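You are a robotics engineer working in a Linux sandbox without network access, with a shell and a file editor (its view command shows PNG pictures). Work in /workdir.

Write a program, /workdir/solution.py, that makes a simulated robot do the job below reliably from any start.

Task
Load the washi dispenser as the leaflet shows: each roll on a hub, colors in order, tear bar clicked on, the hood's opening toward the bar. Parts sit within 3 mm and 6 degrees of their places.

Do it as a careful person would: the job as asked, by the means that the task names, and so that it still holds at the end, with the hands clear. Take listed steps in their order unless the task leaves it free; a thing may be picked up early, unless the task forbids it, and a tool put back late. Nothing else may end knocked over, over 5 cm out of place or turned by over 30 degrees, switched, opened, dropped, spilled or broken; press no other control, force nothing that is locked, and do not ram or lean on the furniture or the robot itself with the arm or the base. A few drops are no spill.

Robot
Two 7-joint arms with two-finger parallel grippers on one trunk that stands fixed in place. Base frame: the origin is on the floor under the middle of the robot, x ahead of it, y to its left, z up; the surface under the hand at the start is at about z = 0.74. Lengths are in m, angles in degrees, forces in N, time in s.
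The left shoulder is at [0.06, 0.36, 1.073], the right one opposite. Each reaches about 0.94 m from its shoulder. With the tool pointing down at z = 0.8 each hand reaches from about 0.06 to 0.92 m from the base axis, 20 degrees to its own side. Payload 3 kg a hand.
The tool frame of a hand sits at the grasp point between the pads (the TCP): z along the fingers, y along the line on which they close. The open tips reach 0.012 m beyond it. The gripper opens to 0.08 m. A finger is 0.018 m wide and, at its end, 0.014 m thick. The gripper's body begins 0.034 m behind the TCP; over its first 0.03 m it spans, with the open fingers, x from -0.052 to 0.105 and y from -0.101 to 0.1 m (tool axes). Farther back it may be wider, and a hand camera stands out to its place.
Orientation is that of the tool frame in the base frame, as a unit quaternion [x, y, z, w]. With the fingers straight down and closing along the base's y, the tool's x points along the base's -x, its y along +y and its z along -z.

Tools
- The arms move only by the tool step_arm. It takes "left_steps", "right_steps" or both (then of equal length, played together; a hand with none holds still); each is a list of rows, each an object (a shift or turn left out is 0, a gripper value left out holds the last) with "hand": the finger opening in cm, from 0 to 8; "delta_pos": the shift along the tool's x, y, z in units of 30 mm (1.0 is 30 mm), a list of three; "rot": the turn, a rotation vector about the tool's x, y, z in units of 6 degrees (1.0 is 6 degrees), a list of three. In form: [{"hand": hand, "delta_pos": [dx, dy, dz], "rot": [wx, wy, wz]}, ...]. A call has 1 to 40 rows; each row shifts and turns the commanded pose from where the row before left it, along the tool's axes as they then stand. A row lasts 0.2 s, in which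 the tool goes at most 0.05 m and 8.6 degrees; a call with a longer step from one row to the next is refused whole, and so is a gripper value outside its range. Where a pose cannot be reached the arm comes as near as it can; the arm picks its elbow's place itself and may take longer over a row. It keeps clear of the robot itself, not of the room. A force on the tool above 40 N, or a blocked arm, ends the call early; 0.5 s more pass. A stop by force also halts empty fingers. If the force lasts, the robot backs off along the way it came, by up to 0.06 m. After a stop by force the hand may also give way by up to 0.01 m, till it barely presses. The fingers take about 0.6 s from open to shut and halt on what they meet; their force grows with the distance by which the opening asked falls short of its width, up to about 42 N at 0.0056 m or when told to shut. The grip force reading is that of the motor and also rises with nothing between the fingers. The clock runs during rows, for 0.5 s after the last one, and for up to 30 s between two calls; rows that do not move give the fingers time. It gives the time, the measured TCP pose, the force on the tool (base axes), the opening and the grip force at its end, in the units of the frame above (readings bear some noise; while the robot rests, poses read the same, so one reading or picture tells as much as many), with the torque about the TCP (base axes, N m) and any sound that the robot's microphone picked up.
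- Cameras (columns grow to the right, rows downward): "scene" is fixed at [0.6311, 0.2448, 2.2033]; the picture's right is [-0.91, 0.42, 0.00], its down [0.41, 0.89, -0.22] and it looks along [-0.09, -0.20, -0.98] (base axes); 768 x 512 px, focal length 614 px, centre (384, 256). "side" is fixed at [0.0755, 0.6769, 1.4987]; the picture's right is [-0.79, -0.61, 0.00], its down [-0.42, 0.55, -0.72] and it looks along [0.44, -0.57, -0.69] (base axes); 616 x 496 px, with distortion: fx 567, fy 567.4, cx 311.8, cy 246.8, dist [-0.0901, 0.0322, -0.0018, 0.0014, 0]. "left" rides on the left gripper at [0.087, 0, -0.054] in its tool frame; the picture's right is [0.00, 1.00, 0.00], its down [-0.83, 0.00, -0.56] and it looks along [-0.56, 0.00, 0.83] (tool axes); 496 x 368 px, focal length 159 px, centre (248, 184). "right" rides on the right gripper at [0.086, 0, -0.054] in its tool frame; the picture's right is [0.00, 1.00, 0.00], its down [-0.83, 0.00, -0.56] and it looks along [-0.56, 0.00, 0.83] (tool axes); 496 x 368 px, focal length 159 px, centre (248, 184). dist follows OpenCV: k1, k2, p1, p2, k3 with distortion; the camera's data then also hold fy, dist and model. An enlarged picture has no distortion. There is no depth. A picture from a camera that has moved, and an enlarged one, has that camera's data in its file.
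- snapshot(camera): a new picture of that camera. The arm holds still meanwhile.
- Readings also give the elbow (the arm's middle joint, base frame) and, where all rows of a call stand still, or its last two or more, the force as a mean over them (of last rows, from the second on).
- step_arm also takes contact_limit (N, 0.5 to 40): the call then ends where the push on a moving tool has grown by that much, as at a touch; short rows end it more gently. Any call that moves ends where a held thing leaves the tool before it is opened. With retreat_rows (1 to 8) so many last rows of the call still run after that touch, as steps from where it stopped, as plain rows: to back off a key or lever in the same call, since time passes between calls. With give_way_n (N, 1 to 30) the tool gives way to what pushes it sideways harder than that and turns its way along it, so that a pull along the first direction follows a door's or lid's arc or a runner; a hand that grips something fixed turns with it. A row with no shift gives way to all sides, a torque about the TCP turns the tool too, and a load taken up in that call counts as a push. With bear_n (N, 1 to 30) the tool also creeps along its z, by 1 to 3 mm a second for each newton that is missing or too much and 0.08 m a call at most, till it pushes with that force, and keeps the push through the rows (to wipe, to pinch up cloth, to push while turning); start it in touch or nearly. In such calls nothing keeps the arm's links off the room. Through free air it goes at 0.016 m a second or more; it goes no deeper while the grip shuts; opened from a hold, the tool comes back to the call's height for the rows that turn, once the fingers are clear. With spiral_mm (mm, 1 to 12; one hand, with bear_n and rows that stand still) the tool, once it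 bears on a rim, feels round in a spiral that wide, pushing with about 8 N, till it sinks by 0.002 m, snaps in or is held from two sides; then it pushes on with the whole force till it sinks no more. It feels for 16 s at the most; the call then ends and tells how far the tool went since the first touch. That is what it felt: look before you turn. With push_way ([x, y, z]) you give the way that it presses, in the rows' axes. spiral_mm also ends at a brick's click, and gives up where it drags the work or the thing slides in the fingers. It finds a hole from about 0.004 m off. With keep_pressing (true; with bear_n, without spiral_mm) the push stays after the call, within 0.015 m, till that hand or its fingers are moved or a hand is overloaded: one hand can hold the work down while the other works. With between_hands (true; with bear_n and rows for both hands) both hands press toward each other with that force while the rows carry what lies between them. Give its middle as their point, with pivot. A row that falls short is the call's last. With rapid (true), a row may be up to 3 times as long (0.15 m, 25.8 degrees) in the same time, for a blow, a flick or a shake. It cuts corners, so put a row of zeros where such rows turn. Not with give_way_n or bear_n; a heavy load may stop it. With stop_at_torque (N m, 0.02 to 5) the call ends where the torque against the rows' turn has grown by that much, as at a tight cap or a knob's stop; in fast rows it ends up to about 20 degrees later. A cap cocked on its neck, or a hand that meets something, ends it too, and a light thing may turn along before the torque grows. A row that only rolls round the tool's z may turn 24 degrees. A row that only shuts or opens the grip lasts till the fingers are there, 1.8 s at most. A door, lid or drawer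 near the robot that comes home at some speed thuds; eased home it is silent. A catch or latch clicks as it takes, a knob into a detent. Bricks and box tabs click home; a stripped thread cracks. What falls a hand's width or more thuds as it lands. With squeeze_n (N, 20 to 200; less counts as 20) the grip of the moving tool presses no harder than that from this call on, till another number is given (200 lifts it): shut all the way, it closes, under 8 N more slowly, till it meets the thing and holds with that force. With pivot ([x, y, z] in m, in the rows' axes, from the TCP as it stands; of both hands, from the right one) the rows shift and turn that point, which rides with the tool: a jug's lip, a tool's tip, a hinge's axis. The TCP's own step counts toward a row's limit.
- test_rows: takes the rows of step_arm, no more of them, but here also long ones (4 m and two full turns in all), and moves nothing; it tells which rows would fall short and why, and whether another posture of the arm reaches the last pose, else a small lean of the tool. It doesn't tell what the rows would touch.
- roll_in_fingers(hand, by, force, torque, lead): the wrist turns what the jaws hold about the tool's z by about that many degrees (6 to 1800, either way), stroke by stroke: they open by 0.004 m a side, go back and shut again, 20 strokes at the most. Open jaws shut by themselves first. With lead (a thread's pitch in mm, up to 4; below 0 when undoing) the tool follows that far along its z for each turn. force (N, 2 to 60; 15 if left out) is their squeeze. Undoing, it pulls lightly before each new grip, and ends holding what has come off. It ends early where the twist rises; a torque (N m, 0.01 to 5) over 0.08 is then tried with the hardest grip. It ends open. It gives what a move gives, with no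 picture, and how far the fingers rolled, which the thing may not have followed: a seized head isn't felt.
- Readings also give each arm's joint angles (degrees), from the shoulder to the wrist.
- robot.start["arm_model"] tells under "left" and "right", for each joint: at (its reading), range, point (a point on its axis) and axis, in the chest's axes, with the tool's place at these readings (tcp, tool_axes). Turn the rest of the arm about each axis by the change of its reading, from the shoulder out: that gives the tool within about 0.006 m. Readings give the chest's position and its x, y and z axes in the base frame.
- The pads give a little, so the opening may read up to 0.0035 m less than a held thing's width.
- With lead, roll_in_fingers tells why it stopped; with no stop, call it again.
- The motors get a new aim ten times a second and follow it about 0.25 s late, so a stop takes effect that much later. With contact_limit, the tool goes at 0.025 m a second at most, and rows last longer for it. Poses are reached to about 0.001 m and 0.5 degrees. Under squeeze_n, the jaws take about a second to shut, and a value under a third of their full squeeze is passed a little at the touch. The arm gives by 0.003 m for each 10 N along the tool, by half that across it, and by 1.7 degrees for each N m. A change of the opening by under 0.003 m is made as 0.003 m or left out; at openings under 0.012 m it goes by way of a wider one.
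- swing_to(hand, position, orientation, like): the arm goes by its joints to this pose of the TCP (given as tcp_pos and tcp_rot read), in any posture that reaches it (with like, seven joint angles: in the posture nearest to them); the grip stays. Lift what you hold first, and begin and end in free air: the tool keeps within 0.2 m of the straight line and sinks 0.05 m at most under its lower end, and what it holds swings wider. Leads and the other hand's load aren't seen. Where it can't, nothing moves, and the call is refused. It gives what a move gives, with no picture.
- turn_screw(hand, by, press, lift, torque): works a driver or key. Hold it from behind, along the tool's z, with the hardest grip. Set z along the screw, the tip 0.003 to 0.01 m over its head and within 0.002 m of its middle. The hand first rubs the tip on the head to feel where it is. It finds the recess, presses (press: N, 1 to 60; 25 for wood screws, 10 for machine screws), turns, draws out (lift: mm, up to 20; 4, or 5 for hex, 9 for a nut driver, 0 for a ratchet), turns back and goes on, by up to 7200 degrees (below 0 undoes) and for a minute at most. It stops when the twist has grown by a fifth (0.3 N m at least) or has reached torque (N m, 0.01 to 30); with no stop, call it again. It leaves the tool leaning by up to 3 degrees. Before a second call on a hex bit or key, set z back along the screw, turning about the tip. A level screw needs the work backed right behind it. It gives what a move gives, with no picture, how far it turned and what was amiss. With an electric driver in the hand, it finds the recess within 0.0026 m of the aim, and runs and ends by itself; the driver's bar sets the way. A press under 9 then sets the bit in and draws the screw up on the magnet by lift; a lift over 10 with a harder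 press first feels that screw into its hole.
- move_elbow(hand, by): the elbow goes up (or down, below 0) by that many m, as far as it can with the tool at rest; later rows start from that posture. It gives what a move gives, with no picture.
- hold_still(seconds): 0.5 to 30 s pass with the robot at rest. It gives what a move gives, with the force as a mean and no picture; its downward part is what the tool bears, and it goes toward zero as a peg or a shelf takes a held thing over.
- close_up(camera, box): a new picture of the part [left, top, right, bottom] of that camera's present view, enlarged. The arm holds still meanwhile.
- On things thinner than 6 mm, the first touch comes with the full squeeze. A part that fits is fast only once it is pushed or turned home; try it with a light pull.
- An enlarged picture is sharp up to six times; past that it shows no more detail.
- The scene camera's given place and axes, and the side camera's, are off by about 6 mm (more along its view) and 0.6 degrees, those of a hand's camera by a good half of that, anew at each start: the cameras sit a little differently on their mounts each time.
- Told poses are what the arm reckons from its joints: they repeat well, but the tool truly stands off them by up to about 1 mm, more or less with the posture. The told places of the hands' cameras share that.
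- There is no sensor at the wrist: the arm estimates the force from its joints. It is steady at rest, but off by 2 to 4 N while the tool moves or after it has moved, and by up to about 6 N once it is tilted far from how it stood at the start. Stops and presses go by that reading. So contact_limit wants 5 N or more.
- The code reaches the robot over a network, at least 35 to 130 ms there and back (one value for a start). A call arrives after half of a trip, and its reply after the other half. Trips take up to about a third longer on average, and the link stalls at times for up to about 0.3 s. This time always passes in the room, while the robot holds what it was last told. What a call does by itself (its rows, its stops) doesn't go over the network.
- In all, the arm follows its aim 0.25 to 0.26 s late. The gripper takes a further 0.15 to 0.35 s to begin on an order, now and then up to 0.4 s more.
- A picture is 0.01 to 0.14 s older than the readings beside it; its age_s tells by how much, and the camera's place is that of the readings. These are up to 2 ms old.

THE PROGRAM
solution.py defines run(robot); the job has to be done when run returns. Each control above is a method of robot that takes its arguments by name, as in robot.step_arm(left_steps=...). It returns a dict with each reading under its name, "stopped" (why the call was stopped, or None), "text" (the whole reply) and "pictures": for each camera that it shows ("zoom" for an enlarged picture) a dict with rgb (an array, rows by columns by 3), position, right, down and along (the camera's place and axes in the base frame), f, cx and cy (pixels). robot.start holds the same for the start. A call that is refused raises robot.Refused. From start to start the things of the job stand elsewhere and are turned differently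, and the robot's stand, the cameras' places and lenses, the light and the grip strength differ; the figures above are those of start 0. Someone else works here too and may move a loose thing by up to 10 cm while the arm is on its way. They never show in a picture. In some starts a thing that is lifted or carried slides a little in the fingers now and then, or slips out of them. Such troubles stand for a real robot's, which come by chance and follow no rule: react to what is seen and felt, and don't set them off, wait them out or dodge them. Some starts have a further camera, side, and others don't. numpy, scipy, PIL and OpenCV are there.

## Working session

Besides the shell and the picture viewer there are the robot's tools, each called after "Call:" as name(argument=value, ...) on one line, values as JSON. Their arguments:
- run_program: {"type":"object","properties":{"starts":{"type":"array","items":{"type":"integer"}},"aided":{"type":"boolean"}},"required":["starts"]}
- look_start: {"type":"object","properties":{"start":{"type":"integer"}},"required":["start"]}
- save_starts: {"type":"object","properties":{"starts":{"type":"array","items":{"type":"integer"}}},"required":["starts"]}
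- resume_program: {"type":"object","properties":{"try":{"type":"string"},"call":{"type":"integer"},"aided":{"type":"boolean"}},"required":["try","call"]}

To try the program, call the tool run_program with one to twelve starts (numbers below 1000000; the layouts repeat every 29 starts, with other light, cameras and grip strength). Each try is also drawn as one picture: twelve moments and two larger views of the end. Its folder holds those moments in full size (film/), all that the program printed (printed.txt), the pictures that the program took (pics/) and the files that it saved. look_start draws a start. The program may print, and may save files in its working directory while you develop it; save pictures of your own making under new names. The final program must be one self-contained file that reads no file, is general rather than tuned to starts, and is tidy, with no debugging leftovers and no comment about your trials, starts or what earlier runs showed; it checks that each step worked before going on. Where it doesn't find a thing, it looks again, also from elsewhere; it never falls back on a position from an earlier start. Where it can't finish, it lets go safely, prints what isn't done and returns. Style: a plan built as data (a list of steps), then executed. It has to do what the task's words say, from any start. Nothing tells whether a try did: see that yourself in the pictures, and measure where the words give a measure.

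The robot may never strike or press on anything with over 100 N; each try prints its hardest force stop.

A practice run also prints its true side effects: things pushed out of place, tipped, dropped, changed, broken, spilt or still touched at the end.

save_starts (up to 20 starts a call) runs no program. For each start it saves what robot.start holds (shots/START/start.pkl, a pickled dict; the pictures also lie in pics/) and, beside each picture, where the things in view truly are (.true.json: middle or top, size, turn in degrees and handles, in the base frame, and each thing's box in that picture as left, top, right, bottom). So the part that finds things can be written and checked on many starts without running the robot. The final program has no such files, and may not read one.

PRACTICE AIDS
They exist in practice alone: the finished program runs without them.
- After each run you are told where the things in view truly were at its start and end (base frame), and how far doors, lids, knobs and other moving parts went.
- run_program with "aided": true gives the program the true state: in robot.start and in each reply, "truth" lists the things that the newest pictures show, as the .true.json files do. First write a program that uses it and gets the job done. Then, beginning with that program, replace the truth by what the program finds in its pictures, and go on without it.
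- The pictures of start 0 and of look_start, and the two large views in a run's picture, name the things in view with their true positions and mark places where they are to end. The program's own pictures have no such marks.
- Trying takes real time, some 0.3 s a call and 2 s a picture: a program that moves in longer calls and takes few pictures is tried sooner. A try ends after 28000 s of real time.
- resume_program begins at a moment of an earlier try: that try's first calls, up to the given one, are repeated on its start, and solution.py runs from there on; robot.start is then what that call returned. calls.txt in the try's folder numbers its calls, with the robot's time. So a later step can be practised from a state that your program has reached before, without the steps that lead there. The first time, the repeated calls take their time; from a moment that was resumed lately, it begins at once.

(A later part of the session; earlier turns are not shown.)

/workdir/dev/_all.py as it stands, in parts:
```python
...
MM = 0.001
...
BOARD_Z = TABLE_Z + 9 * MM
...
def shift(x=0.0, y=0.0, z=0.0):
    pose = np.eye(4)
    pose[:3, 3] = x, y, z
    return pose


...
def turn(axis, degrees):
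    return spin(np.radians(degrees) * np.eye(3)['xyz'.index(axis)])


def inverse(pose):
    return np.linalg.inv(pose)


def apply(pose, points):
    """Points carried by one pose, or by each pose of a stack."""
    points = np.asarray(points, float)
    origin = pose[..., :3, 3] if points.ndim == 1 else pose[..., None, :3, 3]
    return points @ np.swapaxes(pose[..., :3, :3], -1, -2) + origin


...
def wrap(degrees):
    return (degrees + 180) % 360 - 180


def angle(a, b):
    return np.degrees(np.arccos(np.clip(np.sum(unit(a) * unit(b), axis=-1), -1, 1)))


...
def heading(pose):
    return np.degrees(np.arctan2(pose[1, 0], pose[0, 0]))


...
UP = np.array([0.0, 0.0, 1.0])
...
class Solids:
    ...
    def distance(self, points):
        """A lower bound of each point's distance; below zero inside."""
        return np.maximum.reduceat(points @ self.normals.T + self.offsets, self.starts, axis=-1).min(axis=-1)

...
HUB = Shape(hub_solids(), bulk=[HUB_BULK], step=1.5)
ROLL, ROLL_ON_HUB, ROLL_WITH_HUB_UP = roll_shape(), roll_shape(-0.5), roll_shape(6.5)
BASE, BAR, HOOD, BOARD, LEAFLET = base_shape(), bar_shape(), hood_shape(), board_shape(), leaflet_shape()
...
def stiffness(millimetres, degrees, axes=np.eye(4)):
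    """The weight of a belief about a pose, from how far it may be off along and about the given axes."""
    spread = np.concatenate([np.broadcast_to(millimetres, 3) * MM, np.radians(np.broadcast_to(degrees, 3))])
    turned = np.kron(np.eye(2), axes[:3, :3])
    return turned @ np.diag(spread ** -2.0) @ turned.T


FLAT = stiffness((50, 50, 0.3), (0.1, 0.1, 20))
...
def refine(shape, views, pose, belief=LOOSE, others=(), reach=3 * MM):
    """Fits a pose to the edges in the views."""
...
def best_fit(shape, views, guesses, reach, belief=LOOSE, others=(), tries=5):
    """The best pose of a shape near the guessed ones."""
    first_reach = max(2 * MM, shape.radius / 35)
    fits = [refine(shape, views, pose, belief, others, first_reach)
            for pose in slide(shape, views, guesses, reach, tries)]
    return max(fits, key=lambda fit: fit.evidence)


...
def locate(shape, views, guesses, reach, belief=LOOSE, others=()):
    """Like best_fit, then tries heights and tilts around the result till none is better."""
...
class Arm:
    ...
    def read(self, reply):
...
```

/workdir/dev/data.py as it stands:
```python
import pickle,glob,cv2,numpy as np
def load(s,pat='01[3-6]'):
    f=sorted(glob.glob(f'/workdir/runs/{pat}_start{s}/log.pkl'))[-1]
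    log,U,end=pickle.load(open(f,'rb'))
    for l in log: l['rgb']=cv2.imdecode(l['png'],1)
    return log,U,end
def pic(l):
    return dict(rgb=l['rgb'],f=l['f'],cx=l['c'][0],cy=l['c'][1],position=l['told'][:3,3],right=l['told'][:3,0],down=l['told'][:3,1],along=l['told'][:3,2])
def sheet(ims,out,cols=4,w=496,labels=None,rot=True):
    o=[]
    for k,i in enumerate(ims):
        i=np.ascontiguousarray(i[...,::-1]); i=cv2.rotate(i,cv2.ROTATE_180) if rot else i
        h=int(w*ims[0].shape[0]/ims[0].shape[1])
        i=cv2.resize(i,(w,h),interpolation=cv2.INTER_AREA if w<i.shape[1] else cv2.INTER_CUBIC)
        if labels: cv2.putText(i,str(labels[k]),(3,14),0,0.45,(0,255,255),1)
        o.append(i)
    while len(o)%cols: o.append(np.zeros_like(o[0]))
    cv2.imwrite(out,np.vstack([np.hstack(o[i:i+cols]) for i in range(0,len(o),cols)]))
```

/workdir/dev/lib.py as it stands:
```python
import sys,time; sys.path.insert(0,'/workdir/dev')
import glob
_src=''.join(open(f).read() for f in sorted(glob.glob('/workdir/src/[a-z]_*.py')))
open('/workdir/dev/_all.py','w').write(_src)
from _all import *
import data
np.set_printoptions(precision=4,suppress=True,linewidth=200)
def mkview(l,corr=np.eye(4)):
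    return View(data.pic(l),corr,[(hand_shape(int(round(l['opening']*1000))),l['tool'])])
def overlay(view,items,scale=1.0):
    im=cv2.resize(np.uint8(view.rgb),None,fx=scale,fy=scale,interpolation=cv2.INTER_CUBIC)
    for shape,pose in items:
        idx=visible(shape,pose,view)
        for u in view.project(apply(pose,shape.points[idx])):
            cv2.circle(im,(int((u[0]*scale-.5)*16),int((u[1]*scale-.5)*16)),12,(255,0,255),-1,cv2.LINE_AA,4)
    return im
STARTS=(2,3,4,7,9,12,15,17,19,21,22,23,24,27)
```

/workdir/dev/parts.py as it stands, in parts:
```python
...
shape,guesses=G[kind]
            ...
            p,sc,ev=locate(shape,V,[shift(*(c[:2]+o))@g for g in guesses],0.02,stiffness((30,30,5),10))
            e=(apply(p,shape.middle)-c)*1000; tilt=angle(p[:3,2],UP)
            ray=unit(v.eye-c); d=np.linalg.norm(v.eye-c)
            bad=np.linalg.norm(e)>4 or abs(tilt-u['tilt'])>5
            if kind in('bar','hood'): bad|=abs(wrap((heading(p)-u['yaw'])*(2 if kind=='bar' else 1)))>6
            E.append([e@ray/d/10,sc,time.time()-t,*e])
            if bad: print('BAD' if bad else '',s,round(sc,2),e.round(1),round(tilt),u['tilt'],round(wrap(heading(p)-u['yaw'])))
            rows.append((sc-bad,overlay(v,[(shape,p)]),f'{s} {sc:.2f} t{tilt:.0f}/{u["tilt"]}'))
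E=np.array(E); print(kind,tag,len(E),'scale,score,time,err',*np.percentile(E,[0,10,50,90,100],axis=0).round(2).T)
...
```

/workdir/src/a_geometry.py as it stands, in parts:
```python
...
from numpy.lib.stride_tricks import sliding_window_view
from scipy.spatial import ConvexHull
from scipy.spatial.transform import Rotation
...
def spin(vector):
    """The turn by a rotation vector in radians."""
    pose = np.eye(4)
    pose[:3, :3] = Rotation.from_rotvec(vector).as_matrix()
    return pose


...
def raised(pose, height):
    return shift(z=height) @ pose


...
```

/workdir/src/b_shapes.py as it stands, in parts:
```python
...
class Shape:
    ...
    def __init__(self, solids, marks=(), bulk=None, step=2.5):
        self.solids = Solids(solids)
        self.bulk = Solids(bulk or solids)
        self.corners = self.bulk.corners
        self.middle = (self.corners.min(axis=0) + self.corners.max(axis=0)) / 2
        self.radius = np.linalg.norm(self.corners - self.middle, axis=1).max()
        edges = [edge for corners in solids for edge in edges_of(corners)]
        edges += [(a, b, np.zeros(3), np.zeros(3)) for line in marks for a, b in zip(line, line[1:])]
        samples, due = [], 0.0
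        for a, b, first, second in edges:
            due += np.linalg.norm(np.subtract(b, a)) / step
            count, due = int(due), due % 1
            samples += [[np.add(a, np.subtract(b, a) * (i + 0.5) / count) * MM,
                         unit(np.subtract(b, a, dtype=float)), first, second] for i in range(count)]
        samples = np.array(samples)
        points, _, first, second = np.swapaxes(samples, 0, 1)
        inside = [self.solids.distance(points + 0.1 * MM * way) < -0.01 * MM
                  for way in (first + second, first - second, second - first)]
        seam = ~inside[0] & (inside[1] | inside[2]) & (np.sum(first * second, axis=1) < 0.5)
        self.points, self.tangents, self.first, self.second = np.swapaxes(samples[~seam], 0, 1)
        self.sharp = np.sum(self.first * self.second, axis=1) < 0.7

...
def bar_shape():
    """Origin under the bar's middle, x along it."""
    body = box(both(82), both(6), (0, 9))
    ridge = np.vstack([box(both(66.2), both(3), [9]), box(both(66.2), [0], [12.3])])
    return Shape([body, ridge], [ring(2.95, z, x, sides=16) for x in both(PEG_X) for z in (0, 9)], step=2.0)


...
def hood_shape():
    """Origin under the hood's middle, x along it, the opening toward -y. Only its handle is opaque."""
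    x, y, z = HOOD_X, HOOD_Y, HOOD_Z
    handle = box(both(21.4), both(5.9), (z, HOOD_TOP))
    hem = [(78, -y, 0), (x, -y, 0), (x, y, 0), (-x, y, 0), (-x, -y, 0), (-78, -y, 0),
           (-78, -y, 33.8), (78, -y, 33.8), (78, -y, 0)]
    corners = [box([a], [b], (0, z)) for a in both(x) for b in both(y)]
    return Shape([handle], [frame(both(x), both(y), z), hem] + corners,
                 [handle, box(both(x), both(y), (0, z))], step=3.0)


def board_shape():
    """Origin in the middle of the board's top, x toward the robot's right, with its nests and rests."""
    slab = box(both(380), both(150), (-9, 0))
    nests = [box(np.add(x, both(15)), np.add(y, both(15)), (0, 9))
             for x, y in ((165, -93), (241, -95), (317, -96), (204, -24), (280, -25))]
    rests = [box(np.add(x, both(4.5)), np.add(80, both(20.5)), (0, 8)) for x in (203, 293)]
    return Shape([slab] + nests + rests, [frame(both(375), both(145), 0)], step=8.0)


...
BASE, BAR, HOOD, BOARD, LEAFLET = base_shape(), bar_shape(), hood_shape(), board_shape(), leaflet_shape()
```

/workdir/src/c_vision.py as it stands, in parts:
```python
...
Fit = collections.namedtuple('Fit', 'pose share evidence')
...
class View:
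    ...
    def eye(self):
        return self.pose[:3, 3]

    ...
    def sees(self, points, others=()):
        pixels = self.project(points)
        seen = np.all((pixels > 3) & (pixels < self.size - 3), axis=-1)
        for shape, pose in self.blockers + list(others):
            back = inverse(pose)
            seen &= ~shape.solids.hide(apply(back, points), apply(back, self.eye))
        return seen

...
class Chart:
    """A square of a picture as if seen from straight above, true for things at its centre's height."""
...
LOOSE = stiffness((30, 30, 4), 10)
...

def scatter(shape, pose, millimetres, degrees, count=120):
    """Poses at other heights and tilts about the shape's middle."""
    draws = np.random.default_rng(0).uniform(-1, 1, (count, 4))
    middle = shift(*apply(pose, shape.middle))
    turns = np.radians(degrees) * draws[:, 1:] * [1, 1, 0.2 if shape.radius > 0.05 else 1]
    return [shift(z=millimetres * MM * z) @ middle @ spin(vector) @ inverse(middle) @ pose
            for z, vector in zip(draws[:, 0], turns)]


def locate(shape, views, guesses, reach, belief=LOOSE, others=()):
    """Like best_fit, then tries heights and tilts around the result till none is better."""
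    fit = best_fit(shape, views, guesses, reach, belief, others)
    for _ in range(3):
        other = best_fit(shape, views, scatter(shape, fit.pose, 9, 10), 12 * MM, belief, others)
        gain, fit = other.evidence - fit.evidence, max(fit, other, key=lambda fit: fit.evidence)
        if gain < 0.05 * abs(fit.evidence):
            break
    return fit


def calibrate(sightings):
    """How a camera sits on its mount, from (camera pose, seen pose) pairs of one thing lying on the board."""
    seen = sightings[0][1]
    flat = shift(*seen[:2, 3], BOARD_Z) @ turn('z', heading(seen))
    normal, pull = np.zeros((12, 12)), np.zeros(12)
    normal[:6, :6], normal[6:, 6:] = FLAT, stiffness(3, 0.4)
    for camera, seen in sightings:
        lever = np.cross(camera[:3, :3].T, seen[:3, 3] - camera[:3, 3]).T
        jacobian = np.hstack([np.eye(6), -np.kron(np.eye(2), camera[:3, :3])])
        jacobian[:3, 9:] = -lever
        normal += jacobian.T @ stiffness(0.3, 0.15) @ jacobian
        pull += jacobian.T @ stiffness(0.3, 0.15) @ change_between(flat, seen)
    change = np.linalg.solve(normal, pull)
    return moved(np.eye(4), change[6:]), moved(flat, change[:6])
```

View /tmp/s.png

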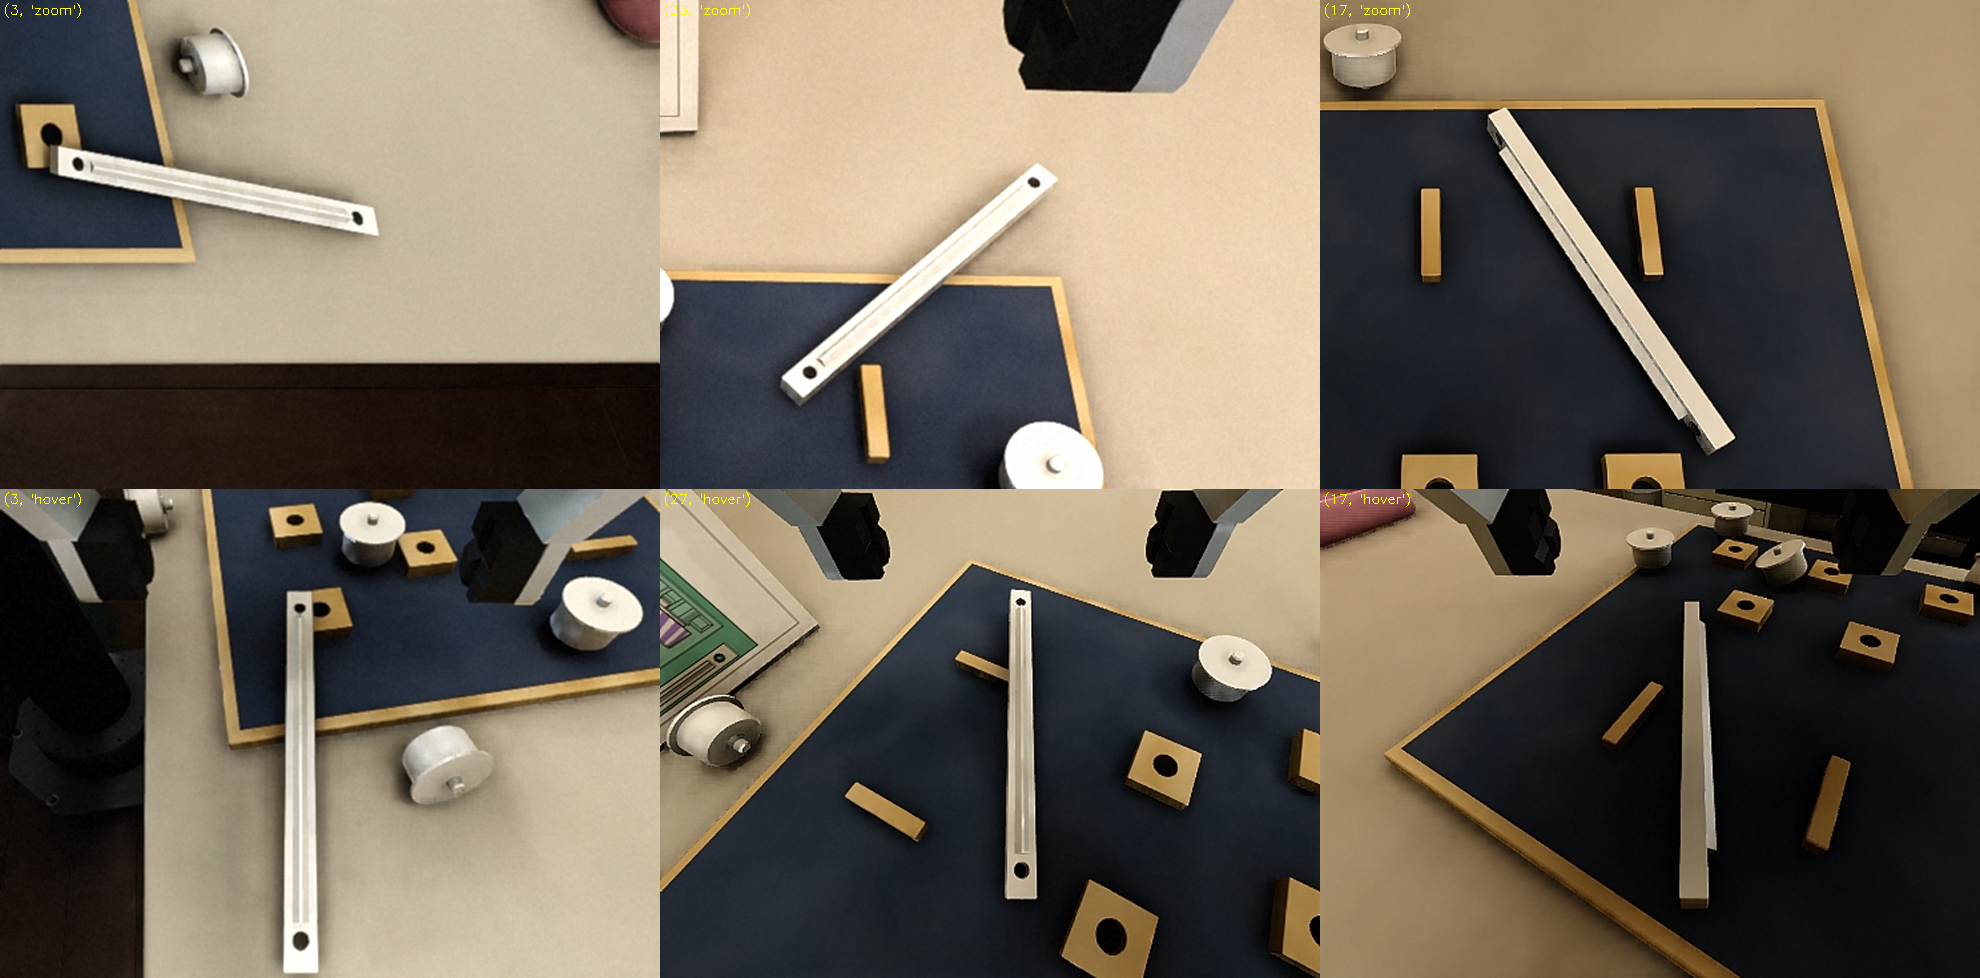

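```bash
cd /workdir && python - <<'E'
s=open('src/b_shapes.py').read()
s=s.replace("due += np.linalg.norm(np.subtract(b, a)) / step","due += min(np.linalg.norm(np.subtract(b, a)) / step, 30)")
s=s.replace("for z in (0, 9)], step=2.0)","for z in (0, 9)], step=0.6)").replace("(0, z))], step=3.0)","(0, z))], step=1.5)")
open('src/b_shapes.py','w').write(s)
E
cat > /tmp/b.py <<'E'
import sys; sys.path.insert(0,'/workdir/dev')
from lib import *
import pickle
cal=pickle.load(open('dev/cal.pkl','rb'))
ims=[];out={}
for s in STARTS:
    log,U,end=data.load(s); t=time.time()
    u=[u for u in U if 'board' in u['name']][0]; c=u['centre']
    l=[l for l in log if l['tag']==('full',)][0]
    f=best_fit(BOARD,[mkview(l)],[shift(0.55,0,BOARD_Z)@turn('z',a) for a in np.arange(-105,-75,1.5)],0.28,stiffness((50,50,5),(0.5,0.5,10)),tries=2)
    V=[mkview(l,cal[s,l['side']]) for l in log if l['tag']==('station',) and (s,l['side'])!=(19,'left')]
    g=best_fit(BOARD,V,[f.pose],0.02,FLAT,tries=1); g=refine(BOARD,V,shift(z=BOARD_Z-g.pose[2,3])@g.pose,FLAT)
    u2=[u for u in U if 'leaflet' in u['name']][0]
    l=[l for l in log if l['tag']==('leaflet',)][0]; v=mkview(l,cal[s,'left'])
    G=[g.pose@shift(0,0.21,-0.005)@turn('z',a)@turn('x',60) for a in np.arange(-20,20,2)]
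    h=locate(LEAFLET,[v],G,0.12,stiffness((50,50,2),(3,3,10)))
    e=apply(h.pose,[0,0.1485,0])-u2['centre']
    print(s,round(f.share,2),((f.pose[:3,3]-c)*1000).round(),round(g.share,2),((g.pose[:3,3]-c)*1000).round(1),round(heading(g.pose)-u['yaw'],1),'|',round(h.share,2),(e*1000).round(),round(h.pose[2,3],4),round(heading(h.pose)-u2['yaw'],1),round(angle(h.pose[:3,2],UP),1),round(time.time()-t,1))
    out[s]=g.pose,h.pose
    if s in (2,24): ims+=[overlay(V[-1],[(BOARD,g.pose)],2),overlay(v,[(LEAFLET,h.pose)],2)]
data.sheet(ims,'/tmp/s.png',2,992); pickle.dump(out,open('dev/fix.pkl','wb'))
E
(for k in bar hood; do python dev/parts.py $k zoom; python dev/parts.py $k both; done) > /tmp/o2 & python /tmp/b.py; wait; cat /tmp/o2
```

```text
2 0.38 [-2. -4.  2.] 0.32 [ 0.6  1.  -0.1] 0.0 | 0.47 [-25.   1.   2.] 0.746 -0.3 60.7 0.9
3 0.39 [ 0.  2. -2.] 0.31 [ 1.2  1.9 -0. ] -0.1 | 0.43 [-23.  -0.   1.] 0.7444 0.5 61.1 0.7
4 0.39 [-5. -1. -1.] 0.32 [-0.6  2.5 -0. ] -0.0 | 0.5 [-28.  -6.   5.] 0.7501 -1.4 59.7 0.9
7 0.38 [-2. -7. -2.] 0.33 [-0.4  1.3 -0.1] -0.3 | 0.46 [-23.   3.   1.] 0.7449 -1.8 60.1 0.8
9 0.39 [ 3. -2. -3.] 0.28 [ 0.7 -0.2 -0.1] 0.3 | 0.49 [-25.   4.   3.] 0.7496 0.5 58.6 0.8
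12 0.39 [ 5. -3. -3.] 0.28 [ 0.   0.9 -0.1] -0.6 | 0.47 [-24.  -0.   1.] 0.7447 -0.4 60.9 0.8
15 0.37 [-1. -6.  2.] 0.27 [-0.3  2.1 -0. ] 0.3 | 0.4 [-25.   6.   2.] 0.745 -0.2 61.2 0.7
17 0.4 [-2. -2. -3.] 0.32 [-0.4  1.8 -0. ] -0.0 | 0.44 [-25.   1.   0.] 0.7439 -0.4 60.4 0.8
19 0.29 [-3. -9.  3.] 0.35 [ 1.3  2.3 -0. ] -0.1 | 0.43 [-34.  -1.   4.] 0.7484 0.3 60.1 0.7
21 0.42 [-0. -9. -4.] 0.32 [ 0.6  0.9 -0.1] -0.0 | 0.49 [-25.   5.   4.] 0.7497 0.5 59.1 0.6
22 0.37 [-2. -4. -4.] 0.28 [ 0.5  0.7 -0.1] 0.1 | 0.44 [-25.  -7.   5.] 0.7491 -0.1 60.0 0.7
23 0.39 [ 1.  2. -3.] 0.29 [-0.3  1.8 -0.1] -0.3 | 0.47 [-25.   1.   4.] 0.7495 -0.1 58.8 0.6
24 0.42 [ 2. -2. -4.] 0.25 [ 0.4  2.  -0. ] 0.2 | 0.55 [-24.   4.   4.] 0.7489 -0.2 59.8 0.9
27 0.41 [ 7. -3. -6.] 0.34 [ 0.6  1.7 -0. ] 0.1 | 0.48 [-23.   6.   3.] 0.7491 -0.7 59.0 0.8
BAD 3 0.72 [-1.8 -7.1 -1.3] 92 7 180
BAD 4 0.69 [  1.1  -3.  -10.3] 12 4 -179
BAD 19 0.58 [  4.  -10.4  -6.6] 100 5 1
BAD 23 0.64 [ 3.9 -9.1 -7.6] 102 0 1
BAD 27 0.69 [ 1.4  0.8 -1.5] 16 8 180
bar zoom 14 scale,score,time,err [-3.02 -2.68 -0.39  0.26  0.36] [0.51 0.54 0.64 0.69 0.72] [0.36 0.36 0.53 0.57 0.72] [-1.75 -1.25  0.61  3.14  3.95] [-10.44  -8.51  -0.71   0.69   1.56] [-10.3   -7.28  -1.29   0.72   1.17]
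BAD 9 0.5 [  4.9   0.1 -10.5] 88 0 -180
BAD 15 0.43 [ 8.5 -0.3  3.2] 93 0 0
BAD 19 0.52 [ 1.7 -1.7 -3.6] 7 5 179
BAD 23 0.48 [-0.2  0.8 -7.8] 78 0 -179
BAD 27 0.42 [0.6 0.7 0.6] 104 8 1
bar both 14 scale,score,time,err [-5.64 -3.51 -0.49  0.36  0.5 ] [0.42 0.43 0.51 0.62 0.67] [0.64 0.64 0.97 1.24 1.34] [-1.11 -0.8  -0.05  3.98  8.48] [-1.69 -0.93  0.21  0.74  1.17] [-10.52  -6.54  -0.61   0.65   3.15]
BAD 4 0.39 [ 0.2 -1.5 -0.3] 5 7 179
BAD 7 0.43 [ 3.7  2.2 -6.8] 6 6 -1
BAD 21 0.33 [ 8.   3.5 -8.9] 11 14 0
BAD 23 0.41 [-0.6  0.6 -1. ] 5 5 -179
hood zoom 13 scale,score,time,err [-3.1  -1.74 -0.05  0.22  0.3 ] [0.32 0.33 0.41 0.43 0.44] [0.32 0.33 0.48 0.68 0.69] [-0.98 -0.89 -0.09  3.16  8.  ] [-1.45 -0.66  0.4   1.9   3.53] [-8.88 -5.73 -0.3   0.52  0.79]
BAD 3 0.3 [ 0.   0.1 -0.1] 0 0 -180
BAD 4 0.35 [ 0.9 -1.3 -0.4] 10 7 179
BAD 7 0.29 [-0.6 -0.2 -0.6] 6 6 180
BAD 21 0.23 [ 1.5  1.1 -1.4] 11 14 -179
BAD 23 0.32 [-0.7  0.  -0. ] 6 5 -180
BAD 27 0.33 [ 0.2  0.3 -0.8] 5 5 -179
hood both 13 scale,score,time,err [-0.89 -0.64 -0.33  0.1   0.18] [0.23 0.28 0.32 0.39 0.41] [0.67 0.69 0.76 1.51 1.55] [-0.8  -0.71 -0.19  0.9   1.46] [-1.29 -0.68  0.14  0.87  1.05] [-1.43 -1.31 -0.56 -0.05 -0.01]
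```

View /tmp/s.png

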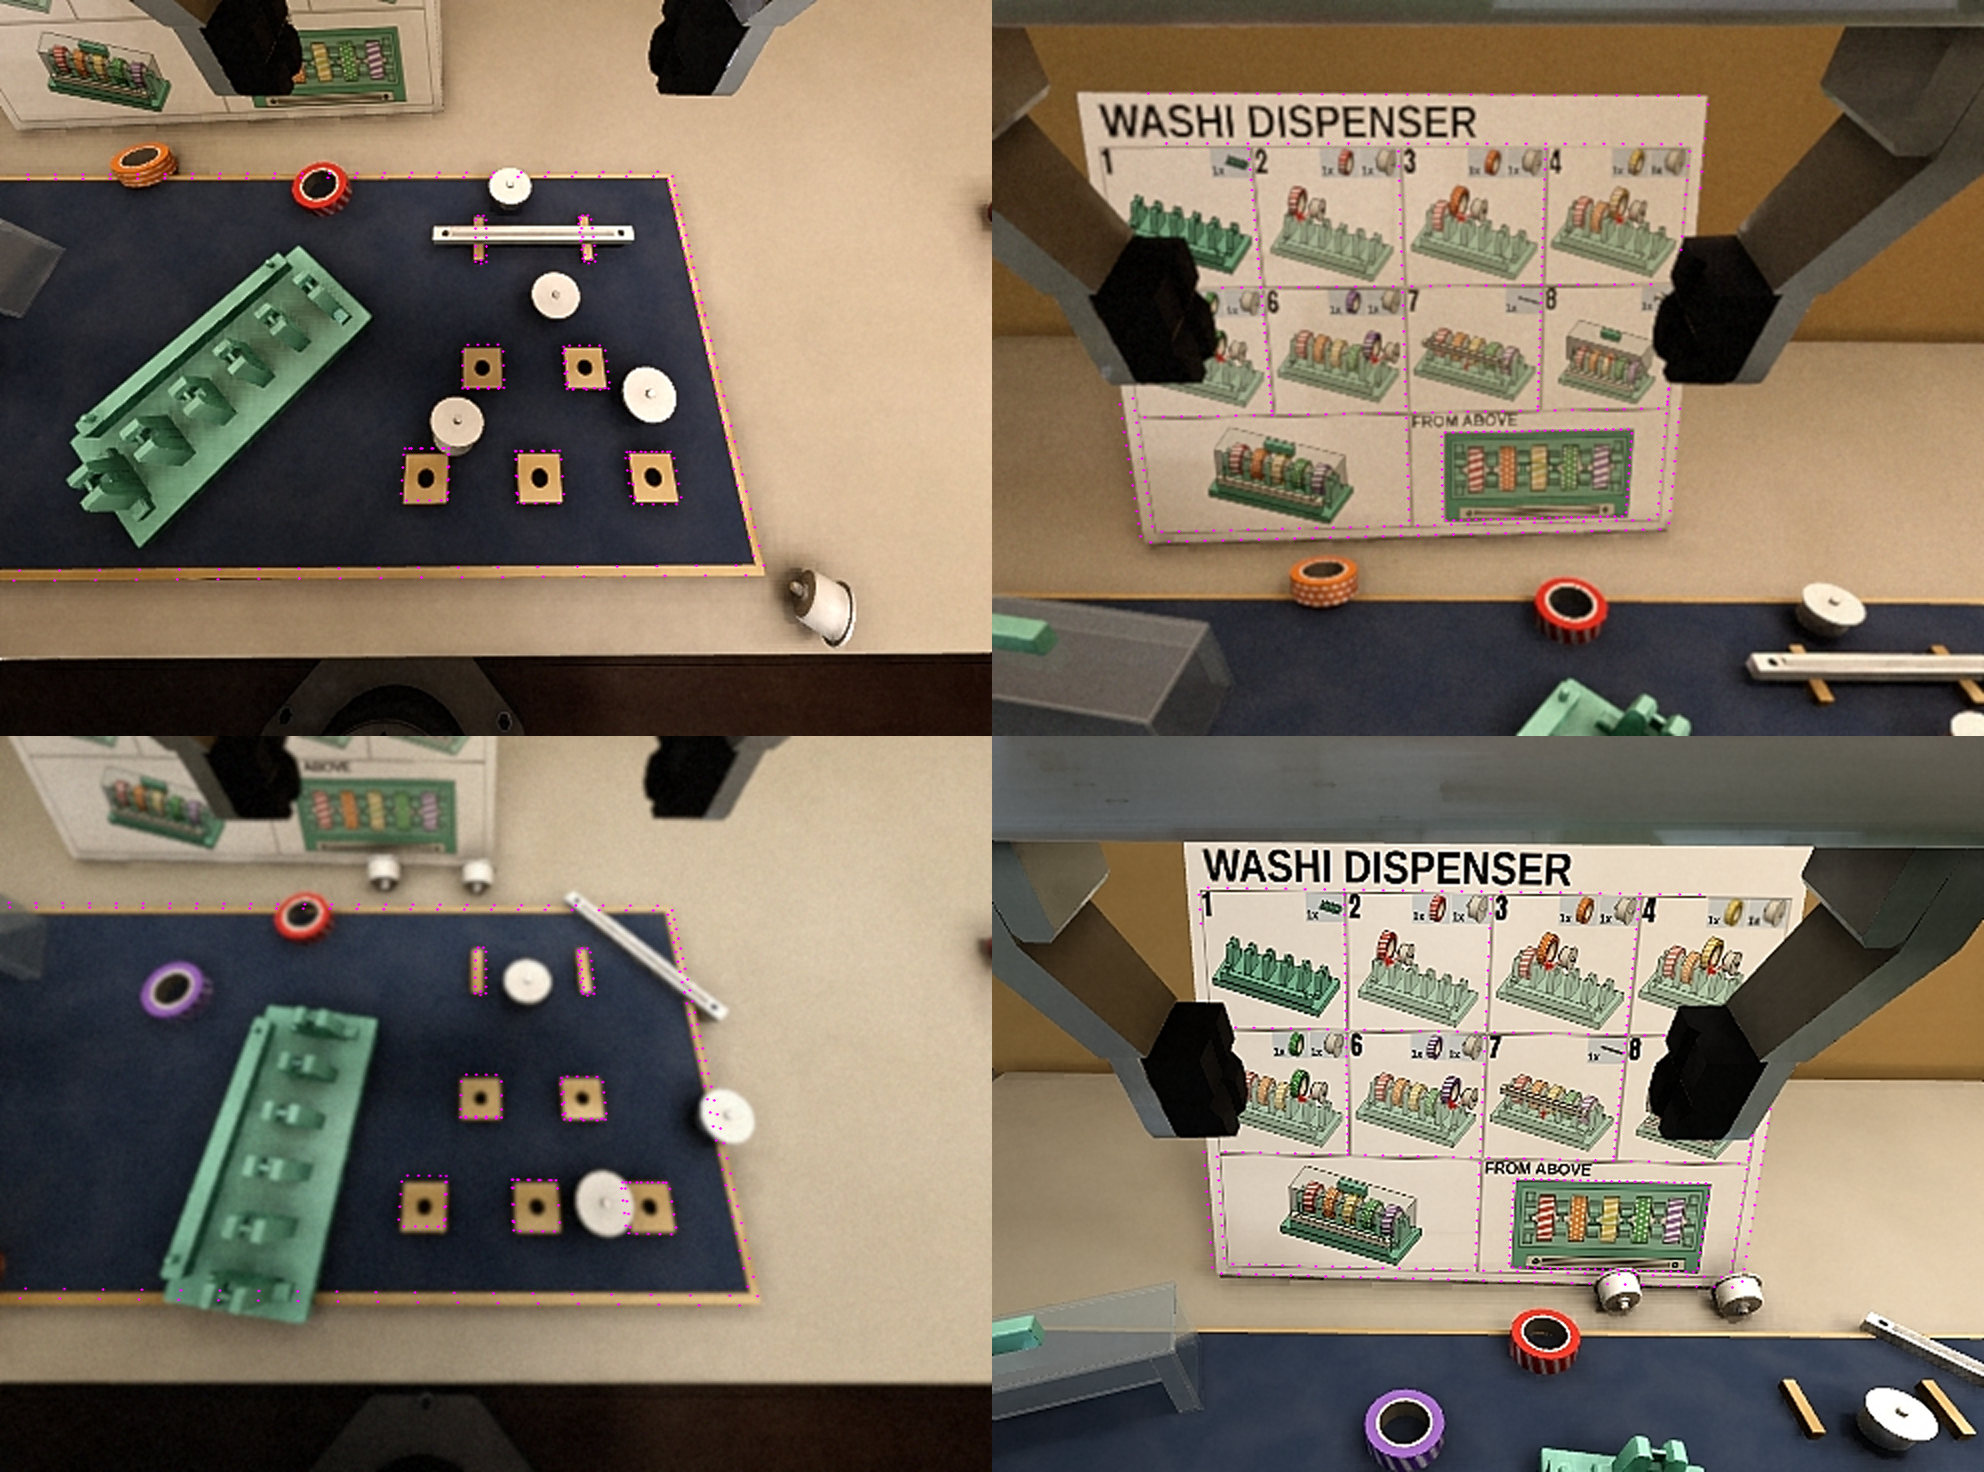

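```bash
cd /workdir && python - <<'E'
s=open('src/b_shapes.py').read()
s=s.replace("((165, -93), (241, -95), (317, -96), (204, -24), (280, -25))","((164, -96), (240, -96), (316, -96), (202, -26), (278, -26))").replace("for x in (203, 293)","for x in (201, 291)")
open('src/b_shapes.py','w').write(s)
s=open('src/c_vision.py').read()
i=s.index('def locate('); j=s.index('def calibrate(')
s=s[:i]+'''def improve(shape, views, fit, belief=LOOSE, others=()):
    """Tries heights and tilts around a fit till none is better."""
    for _ in range(3):
        other = best_fit(shape, views, scatter(shape, fit.pose, 9, 10), 12 * MM, belief, others)
        gain, fit = other.evidence - fit.evidence, max(fit, other, key=lambda fit: fit.evidence)
        if gain < 0.03 * abs(fit.evidence):
            break
    return fit


def locate(shape, views, guesses, reach, belief=LOOSE, others=()):
    return improve(shape, views, best_fit(shape, views, guesses, reach, belief, others), belief, others)


def rivals(shape, views, pose, turns, others=()):
    """The best fit for each way the thing may be turned about its middle, best first."""
    middle = shift(*shape.middle)
    fits = [improve(shape, views, Fit(pose @ middle @ way @ inverse(middle), 0, 0), LOOSE, others) for way in turns]
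    return sorted(fits, key=lambda fit: -fit.evidence)


'''+s[j:]
open('src/c_vision.py','w').write(s)
s=open('dev/parts.py').read()
s=s.replace("            e=(apply","""            if kind in('bar','hood'):
                F=rivals(shape,V,p,[turn('x',a) for a in (0,90,180,270)] if kind=='bar' else [turn('z',0),turn('z',180)]); p,sc,ev=F[0]
                print(s,[(int(f.evidence),int(angle(f.pose[:3,2],UP)) if kind=='bar' else int(abs(wrap(heading(f.pose)-u['yaw']))>90)) for f in F],end='; ')
            e=(apply""")
open('dev/parts.py','w').write(s)
E
(for k in bar; do python dev/parts.py $k zoom; python dev/parts.py $k both; done) > /tmp/o1 & (for k in hood; do python dev/parts.py $k zoom; python dev/parts.py $k both; done) > /tmp/o2; wait; cat /tmp/o1 /tmp/o2
```

```text
2 [(176, 1), (169, 114), (150, 178), (81, 65)]; 3 [(190, 88), (189, 7), (186, 89), (138, 172)]; BAD 3 0.67 [-2.3 -8.8 -4.4] 89 7 180
4 [(206, 104), (183, 76), (165, 13), (87, 165)]; BAD 4 0.71 [  8.1  -5.7 -15.1] 104 4 179
7 [(179, 114), (173, 1), (153, 179), (139, 64)]; BAD 7 0.62 [ 1.6  1.2 -8.1] 114 0 -178
9 [(166, 0), (148, 115), (136, 179), (134, 63)]; 12 [(166, 114), (145, 64), (136, 178), (128, 1)]; BAD 12 0.6 [-4.4 -1.9  4.7] 114 0 -178
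15 [(165, 113), (158, 1), (144, 64), (129, 178)]; BAD 15 0.7 [-0.7  3.6  2.5] 113 0 179
17 [(143, 89), (105, 95), (88, 2), (73, 173)]; 19 [(188, 11), (169, 77), (157, 100), (135, 169)]; BAD 19 0.64 [ 0.7 -0.7 -1. ] 11 5 0
21 [(155, 2), (144, 54), (132, 178), (80, 94)]; 22 [(194, 108), (188, 3), (158, 176), (95, 97)]; BAD 22 0.66 [  2.   -6.  -15.8] 108 4 0
23 [(183, 77), (176, 102), (158, 12), (119, 168)]; BAD 23 0.64 [ 7.  -9.1 -3.2] 78 0 2
24 [(151, 122), (122, 3), (96, 175), (66, 85)]; BAD 24 0.61 [ 2.5  0.1 -5.8] 123 0 2
27 [(216, 16), (182, 74), (174, 104), (147, 167)]; BAD 27 0.71 [ 1.9  0.7 -3.1] 17 8 180
bar zoom 14 scale,score,time,err [-5.05 -3.94 -0.63  0.77  1.58] [0.59 0.6  0.64 0.71 0.71] [1.68 1.82 1.95 2.11 2.48] [-4.37 -1.94  0.41  5.64  8.07] [-9.05 -8.   -0.5   1.07  3.55] [-15.84 -13.02  -2.03   2.09   4.65]
2 [(296, 1), (250, 178), (177, 86), (176, 88)]; 3 [(227, 8), (220, 91), (201, 172), (195, 88)]; 4 [(264, 4), (216, 175), (190, 87), (169, 87)]; 7 [(349, 1), (272, 179), (190, 86), (187, 89)]; 9 [(199, 87), (196, 4), (188, 87), (134, 179)]; BAD 9 0.51 [-2.3 -1.1 -0.6] 88 0 -180
12 [(260, 2), (230, 179), (183, 88), (173, 86)]; 15 [(259, 2), (198, 177), (176, 87), (171, 87)]; 17 [(305, 86), (196, 94), (133, 1), (119, 177)]; 19 [(241, 6), (223, 80), (214, 173), (166, 100)]; 21 [(289, 1), (230, 178), (191, 91), (189, 89)]; 22 [(379, 4), (303, 175), (238, 86), (195, 90)]; 23 [(220, 102), (216, 78), (202, 2), (150, 168)]; BAD 23 0.48 [-2.4 -1.1 -9.9] 102 0 -179
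24 [(201, 3), (157, 85), (156, 176), (148, 88)]; 27 [(279, 3), (200, 175), (180, 77), (172, 100)]; bar both 14 scale,score,time,err [-4.98 -0.85 -0.19  0.43  0.61] [0.43 0.46 0.52 0.62 0.67] [3.34 3.64 3.98 4.72 4.99] [-2.42 -1.95 -0.13  0.59  0.89] [-1.1  -1.09  0.27  0.66  1.17] [-9.87 -1.09 -0.15  0.63  0.95]
2 [(151, 0), (132, 1)]; 3 [(92, 0), (80, 1)]; 4 [(161, 0), (133, 1)]; 7 [(157, 0), (125, 1)]; BAD 7 0.44 [ 3.8  2.2 -6.9] 6 6 -1
9 [(158, 0), (151, 1)]; 12 [(145, 0), (129, 1)]; 15 [(143, 0), (105, 1)]; 17 [(109, 0), (96, 1)]; 21 [(111, 1), (98, 0)]; BAD 21 0.36 [-0.   1.   0.6] 15 14 -180
22 [(110, 0), (83, 1)]; 23 [(154, 0), (137, 1)]; 24 [(142, 0), (127, 1)]; 27 [(144, 0), (139, 1)]; hood zoom 13 scale,score,time,err [-2.13 -0.23  0.01  0.22  0.37] [0.32 0.35 0.42 0.44 0.44] [1.01 1.04 1.32 1.57 1.8 ] [-1.02 -0.92 -0.08  0.71  3.82] [-1.42 -0.67  0.22  0.98  2.23] [-6.92 -0.9  -0.15  0.64  0.99]
2 [(190, 0), (165, 1)]; 3 [(162, 0), (158, 1)]; 4 [(214, 0), (203, 1)]; 7 [(196, 0), (178, 1)]; 9 [(269, 0), (241, 1)]; 12 [(278, 0), (254, 1)]; 15 [(123, 0), (85, 1)]; 17 [(146, 0), (128, 1)]; 21 [(159, 0), (122, 1)]; 22 [(150, 0), (123, 1)]; 23 [(248, 0), (185, 1)]; 24 [(206, 0), (178, 1)]; 27 [(173, 1), (162, 0)]; BAD 27 0.31 [-0.2  0.2 -0.3] 4 5 -179
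hood both 13 scale,score,time,err [-0.7  -0.44 -0.19  0.16  0.3 ] [0.26 0.29 0.33 0.39 0.41] [2.14 2.21 2.33 3.05 3.47] [-0.8  -0.62 -0.19  0.29  0.67] [-1.33 -0.69  0.15  0.65  0.73] [-1.38 -1.12 -0.38 -0.04  1.03]
```

```bash
cd /workdir && python - <<'E'
s=open('src/c_vision.py').read()
i=s.index('def scatter('); j=s.index('def calibrate(')
s=s[:i]+'''def scatter(shape, pose, millimetres, degrees, count=150):
    """Poses at other heights, turned about the shape's middle by up to so much about each of its axes."""
    draws = np.random.default_rng(0).uniform(-1, 1, (count, 4))
    middle = shift(*shape.middle)
    return [shift(z=millimetres * MM * z) @ pose @ middle @ spin(np.radians(degrees) * turns) @ inverse(middle)
            for z, turns in zip(draws[:, 0], draws[:, 1:])]


def search(shape, views, pose, millimetres, degrees, others=()):
    """The best pose within so much of a rough one: first widely, then closely."""
    fits = []
    for scale in (1.0, 0.4):
        belief = stiffness((30, 30, 4), 0) if False else stiffness(8, np.multiply(degrees, 0.5), pose)
        guesses = [pose] + scatter(shape, pose, scale * millimetres, scale * np.array(degrees))
        fits.append(best_fit(shape, views, guesses, (4 + 1.2 * scale * millimetres) * MM, belief, others))
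        pose = fits[0].pose
    return max(fits, key=lambda fit: fit.evidence)


'''.replace("stiffness((30, 30, 4), 0) if False else ","")+s[j:]
s+='''

def mintness(rgb):
    red, green, blue = np.moveaxis(rgb, -1, 0)
    return np.clip(np.minimum(green - red, 3 * (green - 0.9 * blue)) / (green + 30) / 0.2, 0, 1)


def vividness(rgb):
    return np.ptp(rgb, axis=-1) / (rgb.max(axis=-1) + 60)


def paleness(rgb):
    return np.sqrt(rgb.min(axis=-1) / 255)


def oddness(rgb):
    """How much a spot of little colour differs from what lies around it, both ways."""
    gaps = [np.linalg.norm(np.sqrt(rgb) - np.sqrt(median_filter(rgb, size)), axis=-1)
            for size in ((55, 1, 1), (1, 55, 1))]
    return np.minimum(np.minimum(*gaps) / 2.5, 1) * np.clip((0.4 - vividness(rgb)) / 0.1, 0, 1)


def spots(chart, likeness, allowed, length, width, count):
    """Where a patch of this size stands out most in a likeness map: (strength, place, heading) each."""
    headings = np.arange(0, 180, 5 if length > 2 * width else 180)
    reach = int((length + width) * MM / chart.cell / 2) + 3
    x, y = np.meshgrid(*[np.arange(-reach, reach + 1) * chart.cell / MM] * 2)
    responses = []
    for a in np.radians(headings):
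        beyond = np.maximum(np.abs(x * np.cos(a) + y * np.sin(a)) - length / 2,
                            np.abs(y * np.cos(a) - x * np.sin(a)) - width / 2)
        inner, outer = beyond < 0, (beyond > 3) & (beyond < 11)
        responses.append(cv2.filter2D(np.float32(likeness), -1, inner / inner.sum() - 0.7 * outer / outer.sum()))
    strength = np.max(responses, axis=0) * allowed
    found = []
    for _ in range(count):
        row, column = np.unravel_index(np.argmax(strength), strength.shape)
        best = np.argmax([response[row, column] for response in responses])
        found.append((strength[row, column], chart.points[row, column], headings[best]))
        strength = strength * (np.linalg.norm(chart.points - chart.points[row, column], axis=-1) > 0.028)
    return found
'''
open('src/c_vision.py','w').write(s)
s=open('src/a_geometry.py').read()
s=s.replace("from scipy.spatial import ConvexHull","from scipy.ndimage import median_filter\nfrom scipy.spatial import ConvexHull");open('src/a_geometry.py','w').write(s)
E
cat > /tmp/b.py <<'E'
import sys; sys.path.insert(0,'/workdir/dev')
from lib import *
import pickle
cal=pickle.load(open('dev/cal.pkl','rb')); fix=pickle.load(open('dev/fix.pkl','rb'))
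ims=[]
K={'base':(mintness,0.77,190,90),'roll':(vividness,0.762,42,42),'hood':(mintness,0.815,42,16),'bar':(paleness,0.76,164,12),'hub':(oddness,0.765,30,30)}
for s in STARTS:
    log,U,end=data.load(s); board,leaf=fix[s]; line=str(s)
    V=[(mkview(l,cal[s,l['side']] if (s,l['side'])!=(19,'left') else np.eye(4)),1 if l['side']=='left' else -1) for l in log if l['tag']==('station',)]
    known=[]
    for k,(f,z,a,b) in K.items():
        T=[u for u in U if k in u['name']]; S=[]
        for v,sg in V:
            ch=Chart(v,[board[0,3],board[1,3]+sg*0.22,z],0.28,0.002)
            P=ch.points.reshape(-1,3); loc=apply(inverse(board),P)
            free=v.sees(P,known+[(LEAFLET,raised(leaf,0))] if k!='hub' else known).reshape(ch.shown.shape)
            ok=(np.abs(loc[:,1])<0.24)&(-sg*loc[:,0]>-0.02)&(LEAFLET.bulk.distance(apply(inverse(leaf),P*[1,1,0]+[0,0,0.75]))>0.005 if k!='hood' else True)
            m=f(ch.rgb)*cv2.erode(np.uint8(free),np.ones((3,3)))
            S+=spots(ch,m,ok.reshape(free.shape)*free,a,b,10)
            if k=='hub' and s in (15,19,24): ims.append(np.uint8(np.dstack([m*255]*3)))
        S.sort(key=lambda t:-t[0]); got=[]; wrong=0; worst=0
        for st,p,h in S:
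            d=[np.linalg.norm(p[:2]-u['centre'][:2]) for u in T]; i=int(np.argmin(d))
            if d[i]<{'base':0.03,'bar':0.03,'hood':0.025}.get(k,0.02):
                if i not in got: got.append(i); worst=max(worst,d[i])
            elif min(d)>0.035: wrong+=1
            if len(got)==len(T): break
        line+=f' | {k} {len(got)}/{len(T)} w{wrong} d{worst*1000:.0f}'
        for u in T:
            sh={'base':BASE,'roll':ROLL,'hood':HOOD,'bar':BAR,'hub':HUB}[k]
            known.append((sh,shift(*u['centre'])@turn('z',u['yaw'])@shift(*-sh.middle)))
    print(line)
data.sheet(ims,'/tmp/s.png',6,300,rot=False)
E
python /tmp/b.py
```

```text
2 | base 1/1 w0 d11 | roll 3/5 w13 d5 | hood 1/1 w0 d1 | bar 1/1 w0 d3 | hub 5/5 w1 d14
3 | base 1/1 w0 d2 | roll 3/5 w11 d1 | hood 1/1 w0 d1 | bar 1/1 w1 d12 | hub 5/5 w3 d7
4 | base 1/1 w0 d6 | roll 4/5 w13 d2 | hood 1/1 w0 d5 | bar 1/1 w0 d2 | hub 5/5 w0 d7
7 | base 1/1 w0 d7 | roll 4/5 w9 d2 | hood 1/1 w0 d4 | bar 1/1 w0 d2 | hub 5/5 w3 d6
9 | base 1/1 w0 d10 | roll 4/5 w12 d7 | hood 1/1 w0 d1 | bar 1/1 w3 d4 | hub 5/5 w1 d6
12 | base 1/1 w0 d4 | roll 3/5 w12 d2 | hood 1/1 w0 d2 | bar 1/1 w0 d3 | hub 5/5 w4 d10
15 | base 1/1 w0 d8 | roll 4/5 w7 d3 | hood 1/1 w0 d2 | bar 1/1 w2 d2 | hub 5/5 w3 d10
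17 | base 1/1 w0 d7 | roll 3/5 w15 d4 | hood 1/1 w0 d1 | bar 1/1 w0 d1 | hub 5/5 w4 d10
19 | base 1/1 w0 d5 | roll 3/5 w12 d7 | hood 1/1 w0 d4 | bar 1/1 w0 d1 | hub 5/5 w9 d15
21 | base 1/1 w0 d7 | roll 3/5 w14 d2 | hood 1/1 w0 d4 | bar 1/1 w2 d2 | hub 5/5 w2 d7
22 | base 1/1 w0 d5 | roll 3/5 w11 d1 | hood 1/1 w0 d1 | bar 1/1 w0 d3 | hub 5/5 w3 d9
23 | base 1/1 w0 d7 | roll 4/5 w11 d3 | hood 1/1 w0 d3 | bar 1/1 w2 d4 | hub 5/5 w0 d6
24 | base 1/1 w0 d2 | roll 4/5 w8 d3 | hood 1/1 w0 d2 | bar 1/1 w0 d3 | hub 5/5 w5 d10
27 | base 1/1 w0 d7 | roll 3/5 w13 d2 | hood 1/1 w0 d3 | bar 1/1 w0 d3 | hub 5/5 w3 d8
```

```bash
cd /workdir && cat > /tmp/c.py <<'E'
import sys; sys.path.insert(0,'/workdir/dev')
from lib import *
import pickle
cal=pickle.load(open('dev/cal.pkl','rb')); fix=pickle.load(open('dev/fix.pkl','rb'))
ims=[]
for s,k in ((2,0),(17,0),(19,1),(15,1),(12,1)):
    log,U,end=data.load(s); board,leaf=fix[s]
    l=[l for l in log if l['tag']==('station',)][k]; v=mkview(l,cal[s,l['side']])
    ch=Chart(v,[board[0,3],board[1,3]+(0.22,-0.22)[k],0.763],0.28,0.002)
    g=lambda m:np.uint8(np.dstack([np.clip(m,0,1)*255]*3))
    ims+=[np.uint8(ch.rgb),g(vividness(ch.rgb)),g(oddness(ch.rgb))]
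ims=ims[0::3]+ims[1::3]+ims[2::3]
data.sheet(ims,'/tmp/s.png',5,380,rot=False)
E
python /tmp/c.py
```

```text
(no output)
```

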